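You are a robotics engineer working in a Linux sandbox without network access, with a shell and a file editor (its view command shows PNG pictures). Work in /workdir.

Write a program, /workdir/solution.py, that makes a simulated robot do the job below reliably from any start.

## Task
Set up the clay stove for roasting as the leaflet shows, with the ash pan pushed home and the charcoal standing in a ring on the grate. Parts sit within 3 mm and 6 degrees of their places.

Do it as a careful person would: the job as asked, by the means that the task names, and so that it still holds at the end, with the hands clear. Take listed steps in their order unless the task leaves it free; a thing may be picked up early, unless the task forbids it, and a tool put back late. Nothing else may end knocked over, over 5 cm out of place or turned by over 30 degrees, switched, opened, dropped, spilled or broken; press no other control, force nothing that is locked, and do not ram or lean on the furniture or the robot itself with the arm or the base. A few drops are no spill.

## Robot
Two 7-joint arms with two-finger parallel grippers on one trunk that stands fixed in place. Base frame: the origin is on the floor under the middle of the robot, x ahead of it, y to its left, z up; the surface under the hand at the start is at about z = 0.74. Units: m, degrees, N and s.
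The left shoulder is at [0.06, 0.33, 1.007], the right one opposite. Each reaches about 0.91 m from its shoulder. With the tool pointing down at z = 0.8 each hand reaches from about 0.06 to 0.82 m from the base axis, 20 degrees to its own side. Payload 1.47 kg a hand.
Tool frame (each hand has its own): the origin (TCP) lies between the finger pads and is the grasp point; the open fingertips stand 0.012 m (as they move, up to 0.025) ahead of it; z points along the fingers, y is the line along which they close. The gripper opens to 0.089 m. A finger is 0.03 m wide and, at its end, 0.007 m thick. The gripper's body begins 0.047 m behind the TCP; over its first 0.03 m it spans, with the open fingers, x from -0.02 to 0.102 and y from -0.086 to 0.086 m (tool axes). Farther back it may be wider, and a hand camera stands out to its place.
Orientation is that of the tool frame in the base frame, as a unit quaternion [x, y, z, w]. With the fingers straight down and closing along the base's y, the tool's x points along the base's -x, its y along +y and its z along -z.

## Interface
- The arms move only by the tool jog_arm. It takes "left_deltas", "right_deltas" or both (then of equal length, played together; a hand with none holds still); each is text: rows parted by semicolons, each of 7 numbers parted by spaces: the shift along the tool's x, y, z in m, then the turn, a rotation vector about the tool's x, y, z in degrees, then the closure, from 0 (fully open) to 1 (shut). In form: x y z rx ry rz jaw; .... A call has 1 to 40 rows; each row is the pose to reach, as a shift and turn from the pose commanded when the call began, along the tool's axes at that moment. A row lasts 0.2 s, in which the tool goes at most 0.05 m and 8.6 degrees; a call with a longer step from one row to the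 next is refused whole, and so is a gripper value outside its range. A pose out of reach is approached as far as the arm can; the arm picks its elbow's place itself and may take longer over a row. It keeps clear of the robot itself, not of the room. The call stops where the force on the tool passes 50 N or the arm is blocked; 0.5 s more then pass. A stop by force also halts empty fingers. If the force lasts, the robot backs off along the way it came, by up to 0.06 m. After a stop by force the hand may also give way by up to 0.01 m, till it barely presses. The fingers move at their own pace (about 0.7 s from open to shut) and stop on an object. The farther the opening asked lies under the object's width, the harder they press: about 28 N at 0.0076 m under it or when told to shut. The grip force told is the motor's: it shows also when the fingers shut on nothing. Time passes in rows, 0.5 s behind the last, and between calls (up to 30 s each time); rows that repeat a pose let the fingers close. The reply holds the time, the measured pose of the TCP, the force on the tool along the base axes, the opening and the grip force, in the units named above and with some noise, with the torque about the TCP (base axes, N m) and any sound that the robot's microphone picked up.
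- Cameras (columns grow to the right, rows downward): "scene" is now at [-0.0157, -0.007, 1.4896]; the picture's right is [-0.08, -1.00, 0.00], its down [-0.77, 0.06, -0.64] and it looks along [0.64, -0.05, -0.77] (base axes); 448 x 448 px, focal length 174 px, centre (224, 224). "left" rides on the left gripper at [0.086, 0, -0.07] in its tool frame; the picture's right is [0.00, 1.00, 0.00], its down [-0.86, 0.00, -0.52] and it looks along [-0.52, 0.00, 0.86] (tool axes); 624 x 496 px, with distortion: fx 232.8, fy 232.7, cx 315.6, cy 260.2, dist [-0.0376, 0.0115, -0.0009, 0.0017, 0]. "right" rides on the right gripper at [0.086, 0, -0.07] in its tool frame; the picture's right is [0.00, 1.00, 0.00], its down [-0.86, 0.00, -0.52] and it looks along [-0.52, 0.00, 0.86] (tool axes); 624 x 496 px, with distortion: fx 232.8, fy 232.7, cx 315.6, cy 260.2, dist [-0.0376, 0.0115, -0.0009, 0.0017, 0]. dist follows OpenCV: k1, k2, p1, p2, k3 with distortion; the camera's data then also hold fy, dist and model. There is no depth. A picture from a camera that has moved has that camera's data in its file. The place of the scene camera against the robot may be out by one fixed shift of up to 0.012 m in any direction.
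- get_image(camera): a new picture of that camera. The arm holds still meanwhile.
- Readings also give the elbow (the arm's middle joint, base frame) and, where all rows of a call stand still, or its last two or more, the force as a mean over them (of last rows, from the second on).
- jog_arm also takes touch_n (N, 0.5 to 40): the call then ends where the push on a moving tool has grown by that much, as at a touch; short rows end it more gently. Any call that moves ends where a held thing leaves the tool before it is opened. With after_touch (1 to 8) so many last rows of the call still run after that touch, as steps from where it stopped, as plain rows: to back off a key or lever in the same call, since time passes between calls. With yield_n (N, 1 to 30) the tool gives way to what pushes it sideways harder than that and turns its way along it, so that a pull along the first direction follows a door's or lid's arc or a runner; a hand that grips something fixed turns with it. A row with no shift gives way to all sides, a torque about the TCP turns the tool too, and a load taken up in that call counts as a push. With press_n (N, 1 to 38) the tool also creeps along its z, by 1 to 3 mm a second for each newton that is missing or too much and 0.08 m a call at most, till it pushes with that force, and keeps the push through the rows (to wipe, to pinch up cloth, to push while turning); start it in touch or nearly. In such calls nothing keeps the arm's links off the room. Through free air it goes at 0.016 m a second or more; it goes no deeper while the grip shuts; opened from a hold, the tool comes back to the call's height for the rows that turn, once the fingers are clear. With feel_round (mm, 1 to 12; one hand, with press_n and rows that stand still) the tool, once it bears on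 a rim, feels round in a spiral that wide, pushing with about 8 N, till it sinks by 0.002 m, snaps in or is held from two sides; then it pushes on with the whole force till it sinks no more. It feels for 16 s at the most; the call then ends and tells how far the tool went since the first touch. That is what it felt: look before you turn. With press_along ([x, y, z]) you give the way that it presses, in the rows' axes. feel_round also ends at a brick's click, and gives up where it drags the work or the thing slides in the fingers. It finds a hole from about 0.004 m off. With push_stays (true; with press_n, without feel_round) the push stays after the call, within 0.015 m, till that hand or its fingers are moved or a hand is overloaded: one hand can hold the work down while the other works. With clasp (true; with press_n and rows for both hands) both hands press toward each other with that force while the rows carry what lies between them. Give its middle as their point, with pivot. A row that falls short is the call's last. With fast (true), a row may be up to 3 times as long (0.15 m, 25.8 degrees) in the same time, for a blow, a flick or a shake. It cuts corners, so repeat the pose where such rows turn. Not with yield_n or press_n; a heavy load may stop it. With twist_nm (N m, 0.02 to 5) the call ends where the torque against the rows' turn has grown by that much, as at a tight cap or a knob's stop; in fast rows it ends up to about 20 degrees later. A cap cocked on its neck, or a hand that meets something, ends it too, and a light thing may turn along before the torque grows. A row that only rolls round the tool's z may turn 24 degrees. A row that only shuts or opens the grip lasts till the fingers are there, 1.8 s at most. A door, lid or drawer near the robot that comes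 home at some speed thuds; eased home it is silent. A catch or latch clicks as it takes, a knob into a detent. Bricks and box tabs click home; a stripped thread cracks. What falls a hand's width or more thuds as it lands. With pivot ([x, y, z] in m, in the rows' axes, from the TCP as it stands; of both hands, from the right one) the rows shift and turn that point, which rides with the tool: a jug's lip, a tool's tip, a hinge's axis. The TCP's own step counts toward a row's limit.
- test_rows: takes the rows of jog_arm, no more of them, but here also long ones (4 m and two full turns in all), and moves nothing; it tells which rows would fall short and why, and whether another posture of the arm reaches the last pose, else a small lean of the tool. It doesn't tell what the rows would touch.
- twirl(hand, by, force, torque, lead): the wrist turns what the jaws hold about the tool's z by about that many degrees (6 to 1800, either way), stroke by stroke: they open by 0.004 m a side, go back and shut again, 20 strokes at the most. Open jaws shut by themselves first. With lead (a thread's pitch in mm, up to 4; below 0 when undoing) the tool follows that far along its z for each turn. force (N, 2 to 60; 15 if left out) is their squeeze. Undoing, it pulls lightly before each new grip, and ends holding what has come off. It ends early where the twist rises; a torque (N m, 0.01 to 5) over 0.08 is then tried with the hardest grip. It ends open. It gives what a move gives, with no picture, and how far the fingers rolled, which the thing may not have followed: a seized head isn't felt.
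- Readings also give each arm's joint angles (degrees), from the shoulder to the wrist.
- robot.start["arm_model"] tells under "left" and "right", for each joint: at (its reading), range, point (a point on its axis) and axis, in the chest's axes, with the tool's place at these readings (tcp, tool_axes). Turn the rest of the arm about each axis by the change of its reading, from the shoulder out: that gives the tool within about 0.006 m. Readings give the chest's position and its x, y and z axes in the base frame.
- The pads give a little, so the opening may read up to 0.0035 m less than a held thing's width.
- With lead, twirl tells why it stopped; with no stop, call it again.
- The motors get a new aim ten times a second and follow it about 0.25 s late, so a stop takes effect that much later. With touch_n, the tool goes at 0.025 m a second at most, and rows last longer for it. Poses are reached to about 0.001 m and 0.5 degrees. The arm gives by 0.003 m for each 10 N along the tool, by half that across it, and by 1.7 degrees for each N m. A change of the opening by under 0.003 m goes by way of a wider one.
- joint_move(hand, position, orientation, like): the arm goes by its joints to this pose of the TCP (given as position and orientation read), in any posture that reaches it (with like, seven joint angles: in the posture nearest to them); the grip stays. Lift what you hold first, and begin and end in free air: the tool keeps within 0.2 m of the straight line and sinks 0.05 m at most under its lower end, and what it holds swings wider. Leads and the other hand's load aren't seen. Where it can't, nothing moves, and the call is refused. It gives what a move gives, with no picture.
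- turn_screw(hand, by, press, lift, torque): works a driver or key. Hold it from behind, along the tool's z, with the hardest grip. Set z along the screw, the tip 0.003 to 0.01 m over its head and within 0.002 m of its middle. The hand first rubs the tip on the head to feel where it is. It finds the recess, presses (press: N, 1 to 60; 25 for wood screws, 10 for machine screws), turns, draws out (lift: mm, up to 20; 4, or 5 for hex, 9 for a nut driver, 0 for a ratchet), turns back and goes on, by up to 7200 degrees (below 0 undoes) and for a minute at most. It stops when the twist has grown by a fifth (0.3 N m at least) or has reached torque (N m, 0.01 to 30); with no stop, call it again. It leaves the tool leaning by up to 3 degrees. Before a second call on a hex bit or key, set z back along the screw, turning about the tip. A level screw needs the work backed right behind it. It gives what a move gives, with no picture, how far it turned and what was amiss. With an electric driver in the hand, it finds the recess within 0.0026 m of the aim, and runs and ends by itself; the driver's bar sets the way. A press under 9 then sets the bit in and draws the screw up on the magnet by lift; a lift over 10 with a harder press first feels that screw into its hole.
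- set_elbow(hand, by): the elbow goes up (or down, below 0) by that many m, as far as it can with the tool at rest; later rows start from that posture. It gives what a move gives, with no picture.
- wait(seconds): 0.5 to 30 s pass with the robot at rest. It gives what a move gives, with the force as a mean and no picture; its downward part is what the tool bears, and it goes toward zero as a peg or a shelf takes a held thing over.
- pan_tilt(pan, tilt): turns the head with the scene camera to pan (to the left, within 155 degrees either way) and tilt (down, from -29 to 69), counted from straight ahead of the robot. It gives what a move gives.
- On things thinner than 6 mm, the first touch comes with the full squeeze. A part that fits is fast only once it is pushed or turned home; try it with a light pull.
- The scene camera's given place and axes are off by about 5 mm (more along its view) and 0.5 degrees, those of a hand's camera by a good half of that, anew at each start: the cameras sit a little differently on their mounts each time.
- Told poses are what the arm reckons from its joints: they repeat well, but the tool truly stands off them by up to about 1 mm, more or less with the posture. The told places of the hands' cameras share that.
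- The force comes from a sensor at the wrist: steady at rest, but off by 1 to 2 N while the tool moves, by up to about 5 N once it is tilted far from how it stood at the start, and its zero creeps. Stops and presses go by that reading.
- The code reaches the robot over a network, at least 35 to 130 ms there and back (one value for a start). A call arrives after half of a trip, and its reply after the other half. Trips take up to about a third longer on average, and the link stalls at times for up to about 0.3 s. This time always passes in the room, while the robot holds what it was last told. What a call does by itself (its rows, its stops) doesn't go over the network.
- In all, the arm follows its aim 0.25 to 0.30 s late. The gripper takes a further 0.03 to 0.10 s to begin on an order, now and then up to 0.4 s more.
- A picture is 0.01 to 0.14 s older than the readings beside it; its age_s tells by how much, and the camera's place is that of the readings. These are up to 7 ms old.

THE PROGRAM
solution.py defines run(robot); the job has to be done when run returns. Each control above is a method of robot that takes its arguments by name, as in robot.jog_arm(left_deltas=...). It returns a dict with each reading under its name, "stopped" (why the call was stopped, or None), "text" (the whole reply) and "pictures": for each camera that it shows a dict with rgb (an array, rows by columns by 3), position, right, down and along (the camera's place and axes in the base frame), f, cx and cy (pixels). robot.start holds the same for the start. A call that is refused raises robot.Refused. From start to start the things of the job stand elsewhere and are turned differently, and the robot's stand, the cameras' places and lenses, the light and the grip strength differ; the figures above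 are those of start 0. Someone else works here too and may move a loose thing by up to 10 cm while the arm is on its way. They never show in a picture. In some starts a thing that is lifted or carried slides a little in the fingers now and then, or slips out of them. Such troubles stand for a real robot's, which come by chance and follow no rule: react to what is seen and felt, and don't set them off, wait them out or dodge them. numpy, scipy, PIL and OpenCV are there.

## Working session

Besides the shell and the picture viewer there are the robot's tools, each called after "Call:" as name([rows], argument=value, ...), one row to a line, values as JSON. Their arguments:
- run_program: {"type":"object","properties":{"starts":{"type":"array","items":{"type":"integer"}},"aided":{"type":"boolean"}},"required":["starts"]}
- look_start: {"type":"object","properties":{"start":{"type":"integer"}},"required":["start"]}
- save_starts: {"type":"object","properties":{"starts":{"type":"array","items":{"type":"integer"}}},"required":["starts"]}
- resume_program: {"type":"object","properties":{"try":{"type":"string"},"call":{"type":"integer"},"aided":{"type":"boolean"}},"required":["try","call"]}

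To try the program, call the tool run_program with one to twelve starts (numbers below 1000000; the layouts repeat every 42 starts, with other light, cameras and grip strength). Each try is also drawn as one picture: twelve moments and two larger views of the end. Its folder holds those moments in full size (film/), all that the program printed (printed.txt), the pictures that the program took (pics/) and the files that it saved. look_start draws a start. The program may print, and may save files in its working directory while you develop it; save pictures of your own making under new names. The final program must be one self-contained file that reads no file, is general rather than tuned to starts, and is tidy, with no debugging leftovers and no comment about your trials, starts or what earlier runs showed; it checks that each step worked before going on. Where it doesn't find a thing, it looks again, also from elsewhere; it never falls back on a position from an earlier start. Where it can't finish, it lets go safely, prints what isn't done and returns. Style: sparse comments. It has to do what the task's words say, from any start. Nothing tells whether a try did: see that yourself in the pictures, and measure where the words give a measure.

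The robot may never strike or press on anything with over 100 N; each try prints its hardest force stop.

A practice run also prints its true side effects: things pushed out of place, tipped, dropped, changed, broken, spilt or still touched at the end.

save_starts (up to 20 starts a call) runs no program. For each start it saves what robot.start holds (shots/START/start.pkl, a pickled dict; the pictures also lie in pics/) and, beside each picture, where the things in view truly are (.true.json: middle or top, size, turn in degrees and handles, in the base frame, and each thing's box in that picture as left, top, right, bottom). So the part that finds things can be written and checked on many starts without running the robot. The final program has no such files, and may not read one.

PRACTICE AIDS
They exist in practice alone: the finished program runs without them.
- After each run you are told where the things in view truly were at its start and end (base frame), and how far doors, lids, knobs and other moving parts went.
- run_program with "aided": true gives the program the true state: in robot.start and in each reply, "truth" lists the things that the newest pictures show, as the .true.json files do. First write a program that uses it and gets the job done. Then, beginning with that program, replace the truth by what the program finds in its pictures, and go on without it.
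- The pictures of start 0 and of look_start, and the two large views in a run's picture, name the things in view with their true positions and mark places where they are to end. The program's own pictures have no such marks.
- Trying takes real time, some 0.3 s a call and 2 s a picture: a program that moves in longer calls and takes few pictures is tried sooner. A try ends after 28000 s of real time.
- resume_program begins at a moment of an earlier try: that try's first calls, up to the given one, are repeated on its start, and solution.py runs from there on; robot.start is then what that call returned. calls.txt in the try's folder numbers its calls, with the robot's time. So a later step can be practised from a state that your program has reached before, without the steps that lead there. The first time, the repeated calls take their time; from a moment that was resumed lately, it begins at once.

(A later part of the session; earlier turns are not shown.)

```bash
cd /workdir && wc -l src/*.py dev/rec.py && cat src/s0_head.py src/s1_arm.py
```

```text
  149 src/s0_head.py
  132 src/s1_arm.py
  202 src/s2_view.py
  147 src/s3_things.py
  201 src/s4_survey.py
  389 src/s5_plan.py
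  319 src/s6_job.py
   72 dev/rec.py
 1611 total
"""Sets up the clay stove: ash pan, grate, ring of charcoal, pot rests and grill."""
import itertools
import math
from collections import Counter, namedtuple
from collections.abc import Callable
from dataclasses import dataclass
from functools import cached_property, lru_cache

import cv2
import numpy as np
from scipy import ndimage
from scipy.spatial.transform import Rotation

TABLE = 0.740
TRAY_FLOOR = 0.745
TRAY_RIM = 0.754
TRAVEL = 1.025
FULL_WIDTH = 0.0887
UP = np.array([0.0, 0.0, 1.0])


class Trouble(Exception):
    """A step did not work out; the job looks again and goes on from what it finds."""


# ---------------------------------------------------------------- geometry

def heading(angle):
    return np.array([math.cos(math.radians(angle)), math.sin(math.radians(angle)), 0.0])


def bearing(vector):
    return math.degrees(math.atan2(vector[1], vector[0]))


def wrap(angle, period=360.0):
    return (angle + period / 2) % period - period / 2


def apart(a, b):
    return math.hypot(a[0] - b[0], a[1] - b[1])


def unit(vector):
    return vector / (math.sqrt(vector @ vector) + 1e-12)


def cross(a, b):
    return np.array([a[1] * b[2] - a[2] * b[1], a[2] * b[0] - a[0] * b[2], a[0] * b[1] - a[1] * b[0]])


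def spin(axis, angle):
    x, y, z = axis
    c, s = math.cos(angle), math.sin(angle)
    t = 1 - c
    return np.array([[t * x * x + c, t * x * y - s * z, t * x * z + s * y],
                     [t * x * y + s * z, t * y * y + c, t * y * z - s * x],
                     [t * x * z - s * y, t * y * z + s * x, t * z * z + c]])


def frame(position=(0, 0, 0), axes=np.eye(3)):
    pose = np.eye(4)
    pose[:3, :3], pose[:3, 3] = axes, position
    return pose


def upright(position, yaw=0.0):
    return frame(position, spin(UP, math.radians(yaw)))


def tool_pose(position, yaw, pitch=0.0):
    """Fingers down with the camera behind them as seen along yaw; pitch swings them forward."""
    axes = spin(UP, math.radians(yaw)) @ spin((0, -1, 0), math.radians(pitch))
    return frame(position, axes @ np.diag([-1.0, 1.0, -1.0]))


def twist(values):
    angle = math.sqrt(values[3] ** 2 + values[4] ** 2 + values[5] ** 2)
    return frame(values[:3], spin(np.asarray(values[3:]) / angle, angle) if angle else np.eye(3))


def inverse(pose):
    return frame(-pose[:3, :3].T @ pose[:3, 3], pose[:3, :3].T)


def shifted(pose, by):
    return frame(pose[:3, 3] + by, pose[:3, :3])


def carried(pose, points):
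    return points @ pose[:3, :3].T + pose[:3, 3]


def blend(start, end, share):
    turn = Rotation.from_matrix(start[:3, :3].T @ end[:3, :3]).as_rotvec()
    return shifted(start @ twist(np.r_[0, 0, 0, share * turn]), share * (end[:3, 3] - start[:3, 3]))


def between(start, end, pace):
    """Poses from start to end, at most pace and 7 degrees apart."""
    turn = Rotation.from_matrix(start[:3, :3].T @ end[:3, :3]).magnitude()
    count = max(1, math.ceil(np.linalg.norm(end[:3, 3] - start[:3, 3]) / pace), math.ceil(math.degrees(turn) / 7))
    return [blend(start, end, step / count) for step in range(1, count + 1)]


def yaw_of(pose):
    return bearing(pose[:3, 0])


def tilt_of(pose):
    return math.degrees(math.acos(np.clip(pose[2, 2], -1, 1)))


def polygon(radius, sides, turn=0.0, centre=(0, 0)):
    angles = np.radians(turn) + 2 * np.pi * np.arange(sides) / sides
    return np.c_[np.cos(angles), np.sin(angles)] * radius + centre


def rectangle(x0, x1, y0, y1):
    return np.array([[x0, y0], [x1, y0], [x1, y1], [x0, y1]], float)


def at_height(outline, z):
    return np.c_[outline, np.full(len(outline), z)]


def fingertip(width):
    return math.sqrt(0.055 ** 2 - (width / 2 - 0.009) ** 2) - 0.0299


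@lru_cache(maxsize=None)
def hand_parts(width):
    """The gripper as pairs of rectangles in the tool frame, each pair bounding one convex part."""
    half, tip = width / 2, fingertip(width)
    finger = [((tip, 0.015, half, half + 0.007), (tip - 0.010, 0.015, half, half + 0.007)),
              ((tip - 0.009, 0.008, half, half + 0.014), (tip - 0.040, 0.008, half, half + 0.014)),
              ((tip - 0.010, 0.015, half, half + 0.008), (tip - 0.040, 0.015, half, half + 0.008)),
              ((tip - 0.038, 0.008, half + 0.004, half + 0.019), (tip - 0.062, 0.008, half + 0.004, half + 0.052)),
              ((tip - 0.040, 0.018, half + 0.004, half + 0.017), (-0.065, 0.018, 0.014, 0.03)),
              ((tip - 0.062, 0.008, 0.03, half + 0.053), (-0.095, 0.008, 0.03, 0.056))]
    parts = [[at_height(rectangle(-x, x, side * y0, side * y1), z) for z, x, y0, y1 in pair]
             for pair in finger for side in (1, -1)]
    body = [((-0.047, -0.02, 0.02, 0.05), (-0.062, -0.037, 0.037, 0.055)),
            ((-0.062, -0.037, 0.037, 0.055), (-0.135, -0.037, 0.037, 0.055)),
            ((-0.080, -0.058, -0.03, 0.018), (-0.135, -0.058, -0.03, 0.018)),
            ((-0.135, -0.042, 0.042, 0.042), (-0.200, -0.042, 0.042, 0.042)),
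            ((-0.063, 0.075, 0.095, 0.015), (-0.085, 0.055, 0.113, 0.015)),
            ((-0.085, 0.055, 0.113, 0.015), (-0.140, 0.037, 0.085, 0.015))]
    return parts + [[at_height(rectangle(x0, x1, -y, y), z) for z, x0, x1, y in pair] for pair in body]


# ---------------------------------------------------------------- arms

Posture = namedtuple('Posture', 'joints wrist forearm stretch')


class Arm:
    """One arm: what it can reach, its moves, and the pose it was last told to take."""

    UPPER, FORE, WRIST, OFFSET = 0.2977, 0.3512, 0.2468, 0.076

    def __init__(self, robot, name):
        self.robot, self.name = robot, name
        self.side = 1 if name == 'left' else -1
        self.shoulder = np.add(robot.start['chest position'], robot.start['arm_model'][name]['point'][0])
        self.note(robot.start)
        self.pose, self.opening = self.measured, FULL_WIDTH
        self.mount, self.calibrated, self.seats = np.eye(4), False, []

    def note(self, reply):
        axes = Rotation.from_quat(reply[f'{self.name}_orientation']).as_matrix()
        self.measured = frame(reply[f'{self.name}_position'], axes)
        self.width = reply[f'{self.name}_width']
        return reply['stopped']

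    def posture(self, pose, reach=0.6485):
        """Roughly the elbow-up posture that takes the tool to pose, or None if it is out of reach."""
        x, z = pose[:3, 0], pose[:3, 2]
        flange = pose[:3, 3] - self.WRIST * z - self.shoulder
        out = unit(flange - (flange @ z) * z)
        wrist = flange - self.OFFSET * out
        stretch = math.sqrt(wrist @ wrist)
        roll = math.degrees(math.atan2(cross(out, x) @ z, out @ x))
        if not 0.19 < stretch < reach or abs(roll) > 172:
            return None
        bend = math.acos((stretch ** 2 - self.UPPER ** 2 - self.FORE ** 2) / (2 * self.UPPER * self.FORE))
        rise = math.atan2(self.FORE * math.sin(bend), self.UPPER + self.FORE * math.cos(bend))
        lean = math.acos(wrist[2] / stretch) - rise - 0.177
        nod = math.acos(wrist @ z / stretch) - (bend - rise + 0.222)
        joints = np.r_[-self.side * bearing(wrist), np.degrees([lean, 0, bend + 0.4, 0, nod]), -self.side * roll]
        return Posture(joints, wrist + self.shoulder, z * math.cos(nod) + out * math.sin(nod), stretch)

    def way_up(self, pose, hover):
        """Stations from hover straight over pose to travelling height, drawn in where the reach demands."""
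        inward = -heading(bearing(pose[:3, 3] - self.shoulder))
        climb = max(hover, TRAVEL - pose[2, 3])
        stations, back = [], 0.0
        for rise in np.linspace(hover, climb, 1 + math.ceil((climb - hover) / 0.06)):
            while not self.posture(shifted(pose, inward * back + UP * rise), 0.63 if stations else 0.646):
                back += 0.006
                if back > 0.12 or not stations:
                    return None
            stations.append(shifted(pose, inward * back + UP * rise))
        return stations

    def travel(self, pose):
        posture = self.posture(pose)
        if posture is None:
            raise Trouble(f'the {self.name} hand cannot reach there')
        try:
            reply = self.robot.joint_move(hand=self.name, position=pose[:3, 3].tolist(), like=posture.joints.tolist(),
                                          orientation=Rotation.from_matrix(pose[:3, :3]).as_quat().tolist())
        except self.robot.Refused as refusal:
            raise Trouble(f'the {self.name} arm has no way there') from refusal
        self.arrive(pose, self.note(reply))

    def arrive(self, pose, stopped):
        if stopped or np.linalg.norm(self.measured[:3, 3] - pose[:3, 3]) > 0.012:
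            self.pose = self.measured
            raise Trouble(f'the {self.name} arm stopped short: {stopped}')
        self.pose = pose

    def jog(self, poses, **options):
        """Plays poses as rows from the commanded one and tells why it stopped, if it did."""
        rows = []
        for pose in poses:
            step = inverse(self.pose) @ pose
            turn = Rotation.from_matrix(step[:3, :3]).as_rotvec(degrees=True)
            rows.append(' '.join(f'{value:.5f}' for value in (*step[:3, 3], *turn, 1 - self.opening / FULL_WIDTH)))
        try:
            return self.note(self.robot.jog_arm(**{f'{self.name}_deltas': '; '.join(rows)}, **options))
        except self.robot.Refused as refusal:
            raise Trouble(f'a move of the {self.name} arm was refused') from refusal

    def path(self, stations, pace):
        return [pose for start, end in zip([self.pose, *stations], stations) for pose in between(start, end, pace)]

    def slide(self, *stations):
        self.follow(self.path(stations, 0.035))

    def follow(self, poses):
        for first in range(0, len(poses), 40):
            rows = poses[first:first + 40]
            self.arrive(rows[-1], self.jog(rows))

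    def probe(self, force, *stations):
        """A slow move through the stations that ends at a touch; tells whether there was one."""
        stopped = self.jog(self.path(stations, 0.01), touch_n=force)
        if not stopped or "row's line" not in stopped:
            self.arrive(stations[-1], stopped)
            return False
        poses = [self.pose] + self.path(stations, 0.0003)
        self.pose = min(poses, key=lambda pose: np.linalg.norm(pose[:3, 3] - self.measured[:3, 3]))
        return True

    def rise(self):
        if self.pose[2, 3] < TRAVEL - 0.003:
            self.slide(*(self.way_up(self.pose, 0.002) or [shifted(self.pose, 0.1 * UP)]))

    def descend(self, stations, free):
        """Down the stations: briskly while the tool is above the height free, then feeling its way."""
        self.travel(stations[-1])
        brisk = [station for station in stations[-2::-1] if station[2, 3] > free]
        wary = stations[-2::-1][len(brisk):]
        if brisk:
            self.slide(*brisk)
        if wary and self.probe(5, *wary):
            raise Trouble('something is in the way')

    def grip(self, opening):
        if opening != self.opening:
            self.opening = opening
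            self.jog([self.pose])

    def look(self, picture=None):
        picture = picture or self.robot.get_image(camera=self.name)['pictures'][self.name]
        told = camera_pose(picture)
        self.seats.append(inverse(self.measured) @ told)
        seat = np.median(self.seats, 0)
        seat = frame(seat[:3, 3], Rotation.from_matrix(seat[:3, :3]).as_matrix())
        return View(picture, told @ inverse(seat), self.width, self.mount)
```

```bash
cd /workdir && cat src/s6_job.py dev/rec.py
```

```text
# ---------------------------------------------------------------- the job

CAMERA = np.array([0.086, 0.0, -0.07])
PARKING = ((0.28, 0.58, 1.15), -90, 0)
ROUNDS = ([((0.42, 0.15, 1.15), 150, -20), ((0.74, 0.06, 1.16), 158, -25), ((0.74, 0.40, 1.16), 180, -25), PARKING],
          [((0.45, 0.48, 1.17), -90, -10), ((0.45, 0.22, 1.13), -10, 0), ((0.82, 0.20, 1.16), 170, -30), PARKING],
          [((0.30, 0.05, 1.13), 130, -25), ((0.60, -0.05, 1.16), 145, -25), ((0.65, 0.55, 1.15), -160, -25), PARKING])
SEEN_SEATED = {PAN: handle_edges, BRIQUETTE: briquette_top}


def lookout(arm, eye, yaw, pitch):
    """The tool's pose for a camera place that is given for the left arm."""
    return tool_pose(np.multiply(eye, (1, arm.side, 1)), arm.side * yaw, pitch) @ frame(-CAMERA)


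def holding(arm, grip):
    return max(0.0012, grip.width - 0.007) < arm.width < grip.width + 0.007


def misfit(thing, seat_pose):
    """How far a part is from its seat, as a share of what is allowed."""
    turn = 0 if thing.kind is REST else wrap(thing.yaw - yaw_of(seat_pose), thing.kind.period)
    return max(apart(thing.place, seat_pose[:3, 3]) / 0.003, abs(turn) / 6)


class Job:
    def __init__(self, robot):
        self.robot = robot
        self.arms = [Arm(robot, name) for name in ('left', 'right')]
        self.world = World(self.arms)
        self.attempts = Counter()
        self.stove_seen_by = None

    def park(self, arm):
        pose = lookout(arm, *PARKING)
        if not np.allclose(arm.pose, pose):
            arm.rise()
            arm.travel(pose)

    def use(self, arm):
        for other in self.arms:
            if other is not arm:
                self.park(other)
        arm.rise()

    def overlook(self, arm, place):
        """A picture from straight above a place."""
        self.use(arm)
        arm.grip(FULL_WIDTH)
        poses = [tool_pose((*place[:2], TRAVEL + 0.1), yaw, -25) @ frame(-CAMERA) for yaw in range(0, 360, 15)]
        arm.travel(min(poses, key=lambda pose: strain(arm, pose) - pose[:3, 1] @ arm.pose[:3, 1]))
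        return arm.look()

    def survey(self):
        """Finds everything anew, looking from further places while something is missing."""
        world = self.world
        views = {arm: [] if arm.seats else [arm.look(self.robot.start['pictures'][arm.name])] for arm in self.arms}
        for lookouts in ROUNDS:
            for arm in self.arms:
                self.use(arm)
                arm.grip(FULL_WIDTH)
                for place in lookouts:
                    arm.travel(lookout(arm, *place))
                    views[arm].append(arm.look())
                if not arm.calibrated:
                    arm.mount, arm.calibrated = calibrate(views[arm])[0], True
                    for view in views[arm]:
                        view.remount(arm.mount)
            survey = Survey([view for arm in self.arms for view in views[arm]])
            if not self.find_stove(survey):
                continue
            survey.hide(world.stove)
            leaflet = survey.leaflet()
            if leaflet:
                survey.hide(leaflet)
            world.fixtures = survey.find_trays() + ([leaflet] if leaflet else [])
            if self.find_parts(survey) and leaflet:
                return
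        if world.stove is None:
            raise Trouble('the stove was not found')

    def find_stove(self, survey):
        world = self.world
        stove = survey.stove(world.stove.yaw if world.stove else 0, world.bare_pins())
        if stove is None:
            return False
        for arm in sorted(self.arms, key=lambda arm: apart(arm.shoulder, stove.place)):
            if world.stove:
                break
            view = self.overlook(arm, stove.place)
            world.stove = facing_door(refit(stove, [view], SNUG, (4, 2))[0], view)
            stove, self.stove_seen_by = world.stove or stove, arm
        else:
            if world.stove is None:
                return False
        world.stove = stove
        return True

    def find_parts(self, survey):
        """Lists the parts that are not seated yet, and tells whether none is missing."""
        world = self.world
        world.loose = []
        if world.seated:
            self.inspect(min(self.arms, key=lambda arm: apart(arm.shoulder, world.stove.place)))
        wanted = Counter(seat.kind for seat in world.vacant()) - Counter(thing.kind for thing in world.loose)
        for kind, find in ((PAN, survey.pan), (GRATE, survey.grate), (GRILL, survey.grill)):
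            thing, share = find() if wanted[kind] else (None, 0)
            if share > 0.45:
                world.loose.append(thing)
        for kind in (REST, BRIQUETTE):
            for thing, share in survey.pieces(kind) if wanted[kind] else ():
                taken = np.vstack([other.bulks() for other in world.things() if other.kind not in (TRAY, GRILL)])
                if wanted[kind] and share > 0.55 and beside(thing.middle()[None, :2] @ (1, 1j), taken).min() > 0.003:
                    world.loose.append(thing)
                    wanted[kind] -= 1
        return len(world.loose) == len(world.vacant())

    def see_stove(self, arm, view, screens=()):
        world = self.world
        pins = world.bare_pins()
        screens = [*screens, *(world.sitting(seat) for seat in world.seated if seat.kind is REST)]
        stove, share = refit(world.stove, [view], (0.003, 0.003, 0, 0, 0, 0.02 if pins else 0), (8, 4, 2), screens,
                             lambda eye: stove_edges(eye, pins))
        if share < 0.4:
            raise Trouble('the stove is not where it was')
        world.stove, self.stove_seen_by = stove, arm

    def inspect(self, arm):
        """Looks into the stove and notes which of the uppermost parts sit well, and which have to be set again."""
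        world = self.world
        kind = world.seated[-1].kind
        view = self.overlook(arm, carried(world.stove.pose, np.array([0, -0.08 if kind is PAN else 0, 0])))
        if kind is GRILL:
            kinds = [GRILL]
        else:
            self.see_stove(arm, view)
            kinds = [BRIQUETTE, REST] if kind is REST else [kind]
        for seat in [seat for seat in world.seated if seat.kind in kinds]:
            sitting = world.sitting(seat)
            leeway = (0.004, 0.004, 0, 0, 0, 0 if seat.kind in (PAN, REST) else 0.15)
            thing, share = refit(sitting, [view], leeway, (6, 3, 2), edges=SEEN_SEATED.get(seat.kind))
            if share < 0.3 or misfit(thing, sitting.pose) > (0.67 if self.attempts[seat] < 3 else 1):
                world.seated.remove(seat)
                if share >= 0.3:
                    world.loose.append(thing)

    def take(self, move):
        """Grips a thing where a close look shows it, and returns it."""
        arm, grip, thing = move.arm, move.grip, move.thing
        self.use(arm)
        arm.grip(opening_for(grip, thing))
        arm.descend(arm.way_up(thing.pose @ grip.pose, HOVER), TABLE + 0.2)
        view = arm.look()
        if thing.kind is STOVE:
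            self.see_stove(arm, view)
            thing = self.world.stove
        else:
            inside = thing.place[2] > TRAY_RIM + 0.03 or self.world.in_door(thing)
            turns = (0, 20, -20) if thing.kind is BRIQUETTE and not thing.lying else (0,)
            leeway = (0.004, 0.004, 0, 0, 0, 0 if thing.kind is REST and not thing.lying else 0.1)
            fits = [refit(Thing(thing.kind, thing.pose @ upright((0, 0, 0), turn)), [view], leeway, (12, 6, 3, 2),
                          edges=SEEN_SEATED.get(thing.kind) if inside else None) for turn in turns]
            thing, share = max(fits, key=lambda fitted: fitted[1])
            if share < 0.4:
                raise Trouble(f'the {thing.kind.name} is not where it was')
        target = thing.pose @ grip.pose
        if arm.probe(4, shifted(target, (HOVER - 0.005) * UP), target) and arm.pose[2, 3] > target[2, 3] + 0.004:
            raise Trouble(f'the fingers met something over the {thing.kind.name}')
        arm.grip(0)
        if not holding(arm, grip):
            raise Trouble(f'the fingers missed the {thing.kind.name}')
        return thing

    def drag(self, move):
        arm, world = move.arm, self.world
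        stove = self.take(move)
        end = blend(stove.pose, move.goal, 1.07)
        count = math.ceil(max(apart(stove.place, end[:3, 3]) / 0.008, abs(wrap(yaw_of(end) - stove.yaw)) / 3))
        try:
            arm.follow([blend(stove.pose, end, step / count) @ move.grip.pose for step in range(1, count + 1)])
        finally:
            world.stove = Thing(STOVE, upright((*move.goal[:2, 3], TABLE), yaw_of(arm.pose @ inverse(move.grip.pose))))
        arm.grip(move.grip.width + SPARE)
        if not self.find_stove(Survey([self.overlook(arm, move.goal[:3, 3])])):
            raise Trouble('the stove is not where it was dragged to')
        self.stove_seen_by = arm

    def in_hand(self, move, held, view):
        """The pose in the tool's frame of the thing that it holds, as the picture shows it."""
        kind = move.thing.kind
        values, share = fit([view], SEEN_SEATED[PAN] if kind is PAN else kind.edges, lambda x, view: view.tool @ twist(x) @ held,
                            (0.001, 0.0004, 0.004, 0.003, 0.02, 0.03 if kind is GRATE else 0.003), (14, 7, 3, 2))
        return twist(values) @ held if share > 0.35 else held

    def set_down(self, move, held):
        """Lowers the held thing onto its goal and lets go once it stands there."""
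        arm, grip, seat, goal, world = move.arm, move.grip, move.seat, move.goal, self.world
        kind = move.thing.kind
        arm.descend(arm.way_up(goal @ grip.pose, hover_over(kind, goal, seat)), TABLE + 0.24)
        if not holding(arm, grip):
            raise Trouble(f'the {kind.name} slipped out')
        if seat:
            view = arm.look()
            held = self.in_hand(move, held, view)
            local = inverse(world.stove.pose) @ goal
            self.see_stove(arm, view, [Thing(kind, view.tool @ held)] if kind is not GRILL else [])
            goal = world.stove.pose @ local
        target = goal @ inverse(held)
        above = shifted(target, (arm.pose[2, 3] - target[2, 3] - 0.005) * UP)
        touched = arm.probe(3, above, shifted(target, -0.012 * UP))
        if touched and arm.pose[2, 3] > target[2, 3] + 0.003:
            touched = arm.probe(5, shifted(target, -0.012 * UP))
        if not touched or arm.pose[2, 3] > target[2, 3] + (0.005 if seat else 0.012):
            raise Trouble(f'the {kind.name} did not come down on its place')
        arm.grip(grip.width + PLAY)
        arm.slide(*arm.way_up(target, HOVER))

    def push_in(self, move, held, inside):
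        """Feeds the held pan through the door, feeling for the way, and pushes it to its stop."""
        arm, grip = move.arm, move.grip
        home = self.world.sitting(move.seat).pose
        if not inside:
            arm.descend(arm.way_up(home @ PAN_ENTRY @ grip.pose, HOVER), TABLE + 0.24)
            held = self.in_hand(move, held, arm.look())
            if not holding(arm, grip) or arm.probe(4, home @ PAN_ENTRY @ inverse(held)):
                raise Trouble('the ash pan did not get to the door')
        depth = (inverse(home) @ arm.pose @ held)[1, 3]
        for side, up in ((0, 0), (2.5, 0), (-2.5, 0), (0, 3), (0, -2.5), (4.5, 1), (-4.5, 1), (2.5, 3), (-2.5, 3)):
            def at(depth):
                return home @ frame((side / 1000, depth, up / 1000)) @ PAN_LIFT @ inverse(held)
            touched = arm.probe(4, at(depth), at(0.008))
            depth = (inverse(home) @ arm.pose @ held)[1, 3]
            if depth > -0.004 and touched:
                break
            depth -= 0.008
            arm.slide(at(depth))
        else:
            arm.slide(home @ PAN_ENTRY @ inverse(held))
            raise Trouble('the ash pan did not go in')
        arm.slide(home @ frame((side / 1000, depth - 0.003, 0)) @ inverse(held))
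        arm.probe(3, home @ frame((side / 1000, depth + 0.004, 0)) @ inverse(held))
        arm.grip(grip.width + PLAY)
        arm.slide(arm.pose @ frame((0, 0, -0.03)))

    def carry(self, move):
        arm, world, kind = move.arm, self.world, move.thing.kind
        if move.seat and kind in (PAN, GRATE, GRILL) and self.stove_seen_by is not arm:
            self.see_stove(arm, self.overlook(arm, world.stove.place))
        thing = self.take(move)
        held = inverse(arm.pose) @ thing.pose
        inside = world.in_door(thing)
        self.attempts[move.seat] += 1
        try:
            if not inside:
                arm.slide(*arm.way_up(arm.pose, HOVER))
            if not holding(arm, move.grip):
                raise Trouble(f'the {kind.name} slipped out')
            if kind is PAN and move.seat:
                self.push_in(move, held, inside)
            else:
                self.set_down(move, held)
        except Trouble:
            if arm.opening == 0 and holding(arm, move.grip):
                arm.rise()
                self.set_down(move._replace(goal=thing.pose, seat=None), held)
            raise
        world.loose.remove(min(world.loose, key=lambda other: apart(other.middle(), move.thing.middle())))
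        if move.seat:
            world.seated.append(move.seat)
            self.inspect(arm)
        else:
            world.loose.append(Thing(kind, move.goal))

    def let_go(self):
        for arm in self.arms:
            if arm.opening == 0:
                if arm.width > 0.002:
                    arm.probe(3, shifted(arm.pose, (TABLE + 0.025 - arm.pose[2, 3]) * UP))
                arm.grip(min(FULL_WIDTH, arm.width + SPARE))
            arm.rise()

    def work(self):
        world, fresh, known = self.world, False, False
        for _ in range(60):
            move = None
            try:
                if not known:
                    self.let_go()
                    self.survey()
                    fresh = known = True
                if not world.vacant():
                    return
                move = world.next_move()
                if move is None and fresh:
                    return
                if move is None:
                    raise Trouble(f'there is no way on with the {world.vacant()[0].kind.name}')
                fresh = False
                (self.drag if move.thing.kind is STOVE else self.carry)(move)
            except Trouble as trouble:
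                print(f'Looking again, as {trouble}.')
                known = False
                if move:
                    world.failures[move.arm, move.grip] += 0.7


def run(robot):
    job = Job(robot)
    job.work()
    try:
        job.let_go()
        for arm in job.arms:
            job.park(arm)
    except Trouble as trouble:
        print(f'The hands could not be parked: {trouble}.')
    missing = Counter(seat.kind.name for seat in job.world.vacant())
    print('Not in place: ' + ', '.join(f'{count} {name}' for name, count in missing.items()) if missing else 'The stove is set up.')


# ---- development recorder
import sys, pickle, time, traceback
_L = dict(views=[], fits=[], moves=[]); _T = []; _S = dict(t=0.0, truth=None)
def _who(n=2):
    f = sys._getframe(n)
    while f.f_code.co_name.startswith(('<', '_')) or f.f_code.co_name in ('refit', 'overlook', 'arrive', 'jog', 'follow'): f = f.f_back
    return f.f_code.co_name
def _t(*a): _T.append(f"{_S['t']:6.1f} " + ' '.join(str(x) for x in a))
def _p(P): return f"({P[0,3]:.4f},{P[1,3]:.4f},{P[2,3]:.4f},{yaw_of(P):.1f})"
class _Robot:
    def __init__(s, r): s.r = r; s.start = r.start; s.Refused = r.Refused; s.n = 0
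    def __getattr__(s, k):
        def f(**kw):
            s.n += 1
            try: r = getattr(s.r, k)(**kw)
            except s.Refused as e:
                _t('   REFUSED', k, str(e)[:200]); raise
            _S['t'] = r.get('time_s', _S['t'])
            if k == 'get_image': _S['truth'] = r.get('truth'); _S['pic'] = r['pictures'][kw['camera']]
            else:
                h = kw.get('hand') or ('left' if 'left_deltas' in kw else 'right')
                heard = [l for l in r['text'].split('\n') if 'heard' in l]
                _t(f'   #{s.n}', _who(), h[0], np.round(r[h + '_position'], 4).tolist(), 'w', r[h + '_width'], 'F', r[h + '_wrist_force'], 'M', r[h + '_moment'], 'j7', r[h + '_joint angles'][6],
                   ('TOUCH' if "row's line" in r['stopped'] else r['stopped'][:120]) if r['stopped'] else '', *heard)
            return r
        return f
_look = Arm.look
def _look2(self, picture=None):
    v = _look(self, picture); p = dict(picture or _S['pic']); p['rgb'] = cv2.imencode('.png', p['rgb'])[1]
    v.index = len(_L['views']); _L['views'].append(dict(pic=p, hand=self.name, tool=v.tool, width=v.width, tag=_who(), truth=_S['truth']))
    _t('   view', v.index, self.name[0], _who()); return v
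Arm.look = _look2
_refit, _fit = refit, fit
def refit(thing, views, *a, **k):
    r = _refit(thing, views, *a, **k); w = _who()
    if w != 'settle':
        _L['fits'].append(dict(who=w, kind=thing.kind.name, before=thing.pose, after=r[0].pose, share=r[1], views=[v.index for v in views]))
        d = inverse(thing.pose) @ r[0].pose
        _t('   fit', w, thing.kind.name, _p(r[0].pose), f'{r[1]:.2f}', 'd', np.round(d[:3, 3] * 1000, 1).tolist(), f'{yaw_of(d):.1f}')
    return r
def fit(views, *a, **k):
    r = _fit(views, *a, **k); w = sys._getframe(1).f_code.co_name
    if w in ('in_hand', 'calibrate'):
        _t('   fit', w, np.round(r[0][:3] * 1000, 1).tolist(), np.round(np.degrees(r[0][3:]), 1).tolist(), f'{r[1]:.2f}')
        if w == 'in_hand': _L['fits'].append(dict(who=w, kind=sys._getframe(1).f_locals['kind'].name, before=sys._getframe(1).f_locals['held'], values=r[0], share=r[1], views=[v.index for v in views]))
    return r
_next = World.next_move
def _next2(self):
    t = time.process_time(); snap = [(th.kind.name, th.pose) for th in [self.stove, *self.fixtures, *self.loose]]; mv = _next(self)
    _L['moves'].append(dict(world=snap, seated=[SEATS.index(x) for x in self.seated]))
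    if mv: _t('MOVE', mv.thing.kind.name, 'LYING' * mv.thing.lying, mv.arm.name, _p(mv.thing.pose), '->', _p(mv.goal), 'seat', SEATS.index(mv.seat) if mv.seat else None, 'pitch', round(180 - tilt_of(mv.thing.pose @ mv.grip.pose)), 'w', mv.grip.width, f'cost {mv.cost:.1f} {time.process_time() - t:.1f}s')
    else: _t('NO MOVE')
    return mv
World.next_move = _next2
_parts = Job.find_parts
def _parts2(self, survey):
    r = _parts(self, survey); _t('SURVEY', r, *[th.kind.name[:4] + 'L' * th.lying + f'({th.place[0]:.3f},{th.place[1]:.3f},{th.yaw:.0f})' for th in [self.world.stove, *self.world.fixtures, *self.world.loose]]); return r
Job.find_parts = _parts2
_print, _run, _init = print, run, Job.__init__
def print(*a): _t('PRINT', *a); _print(*a)
def _init2(self, robot): _init(self, robot); _S['job'] = self
Job.__init__ = _init2
def run(robot):
    _S['truth'] = robot.start.get('truth')
    try: _run(_Robot(robot))
    except Exception:
        _t(traceback.format_exc()); _print(traceback.format_exc()[-600:])
    finally:
        _L['mounts'] = {a.name: a.mount for a in _S['job'].arms}
        open('trace.txt', 'w').write('\n'.join(_T) + '\n'); pickle.dump(_L, open('log.pkl', 'wb'))
```

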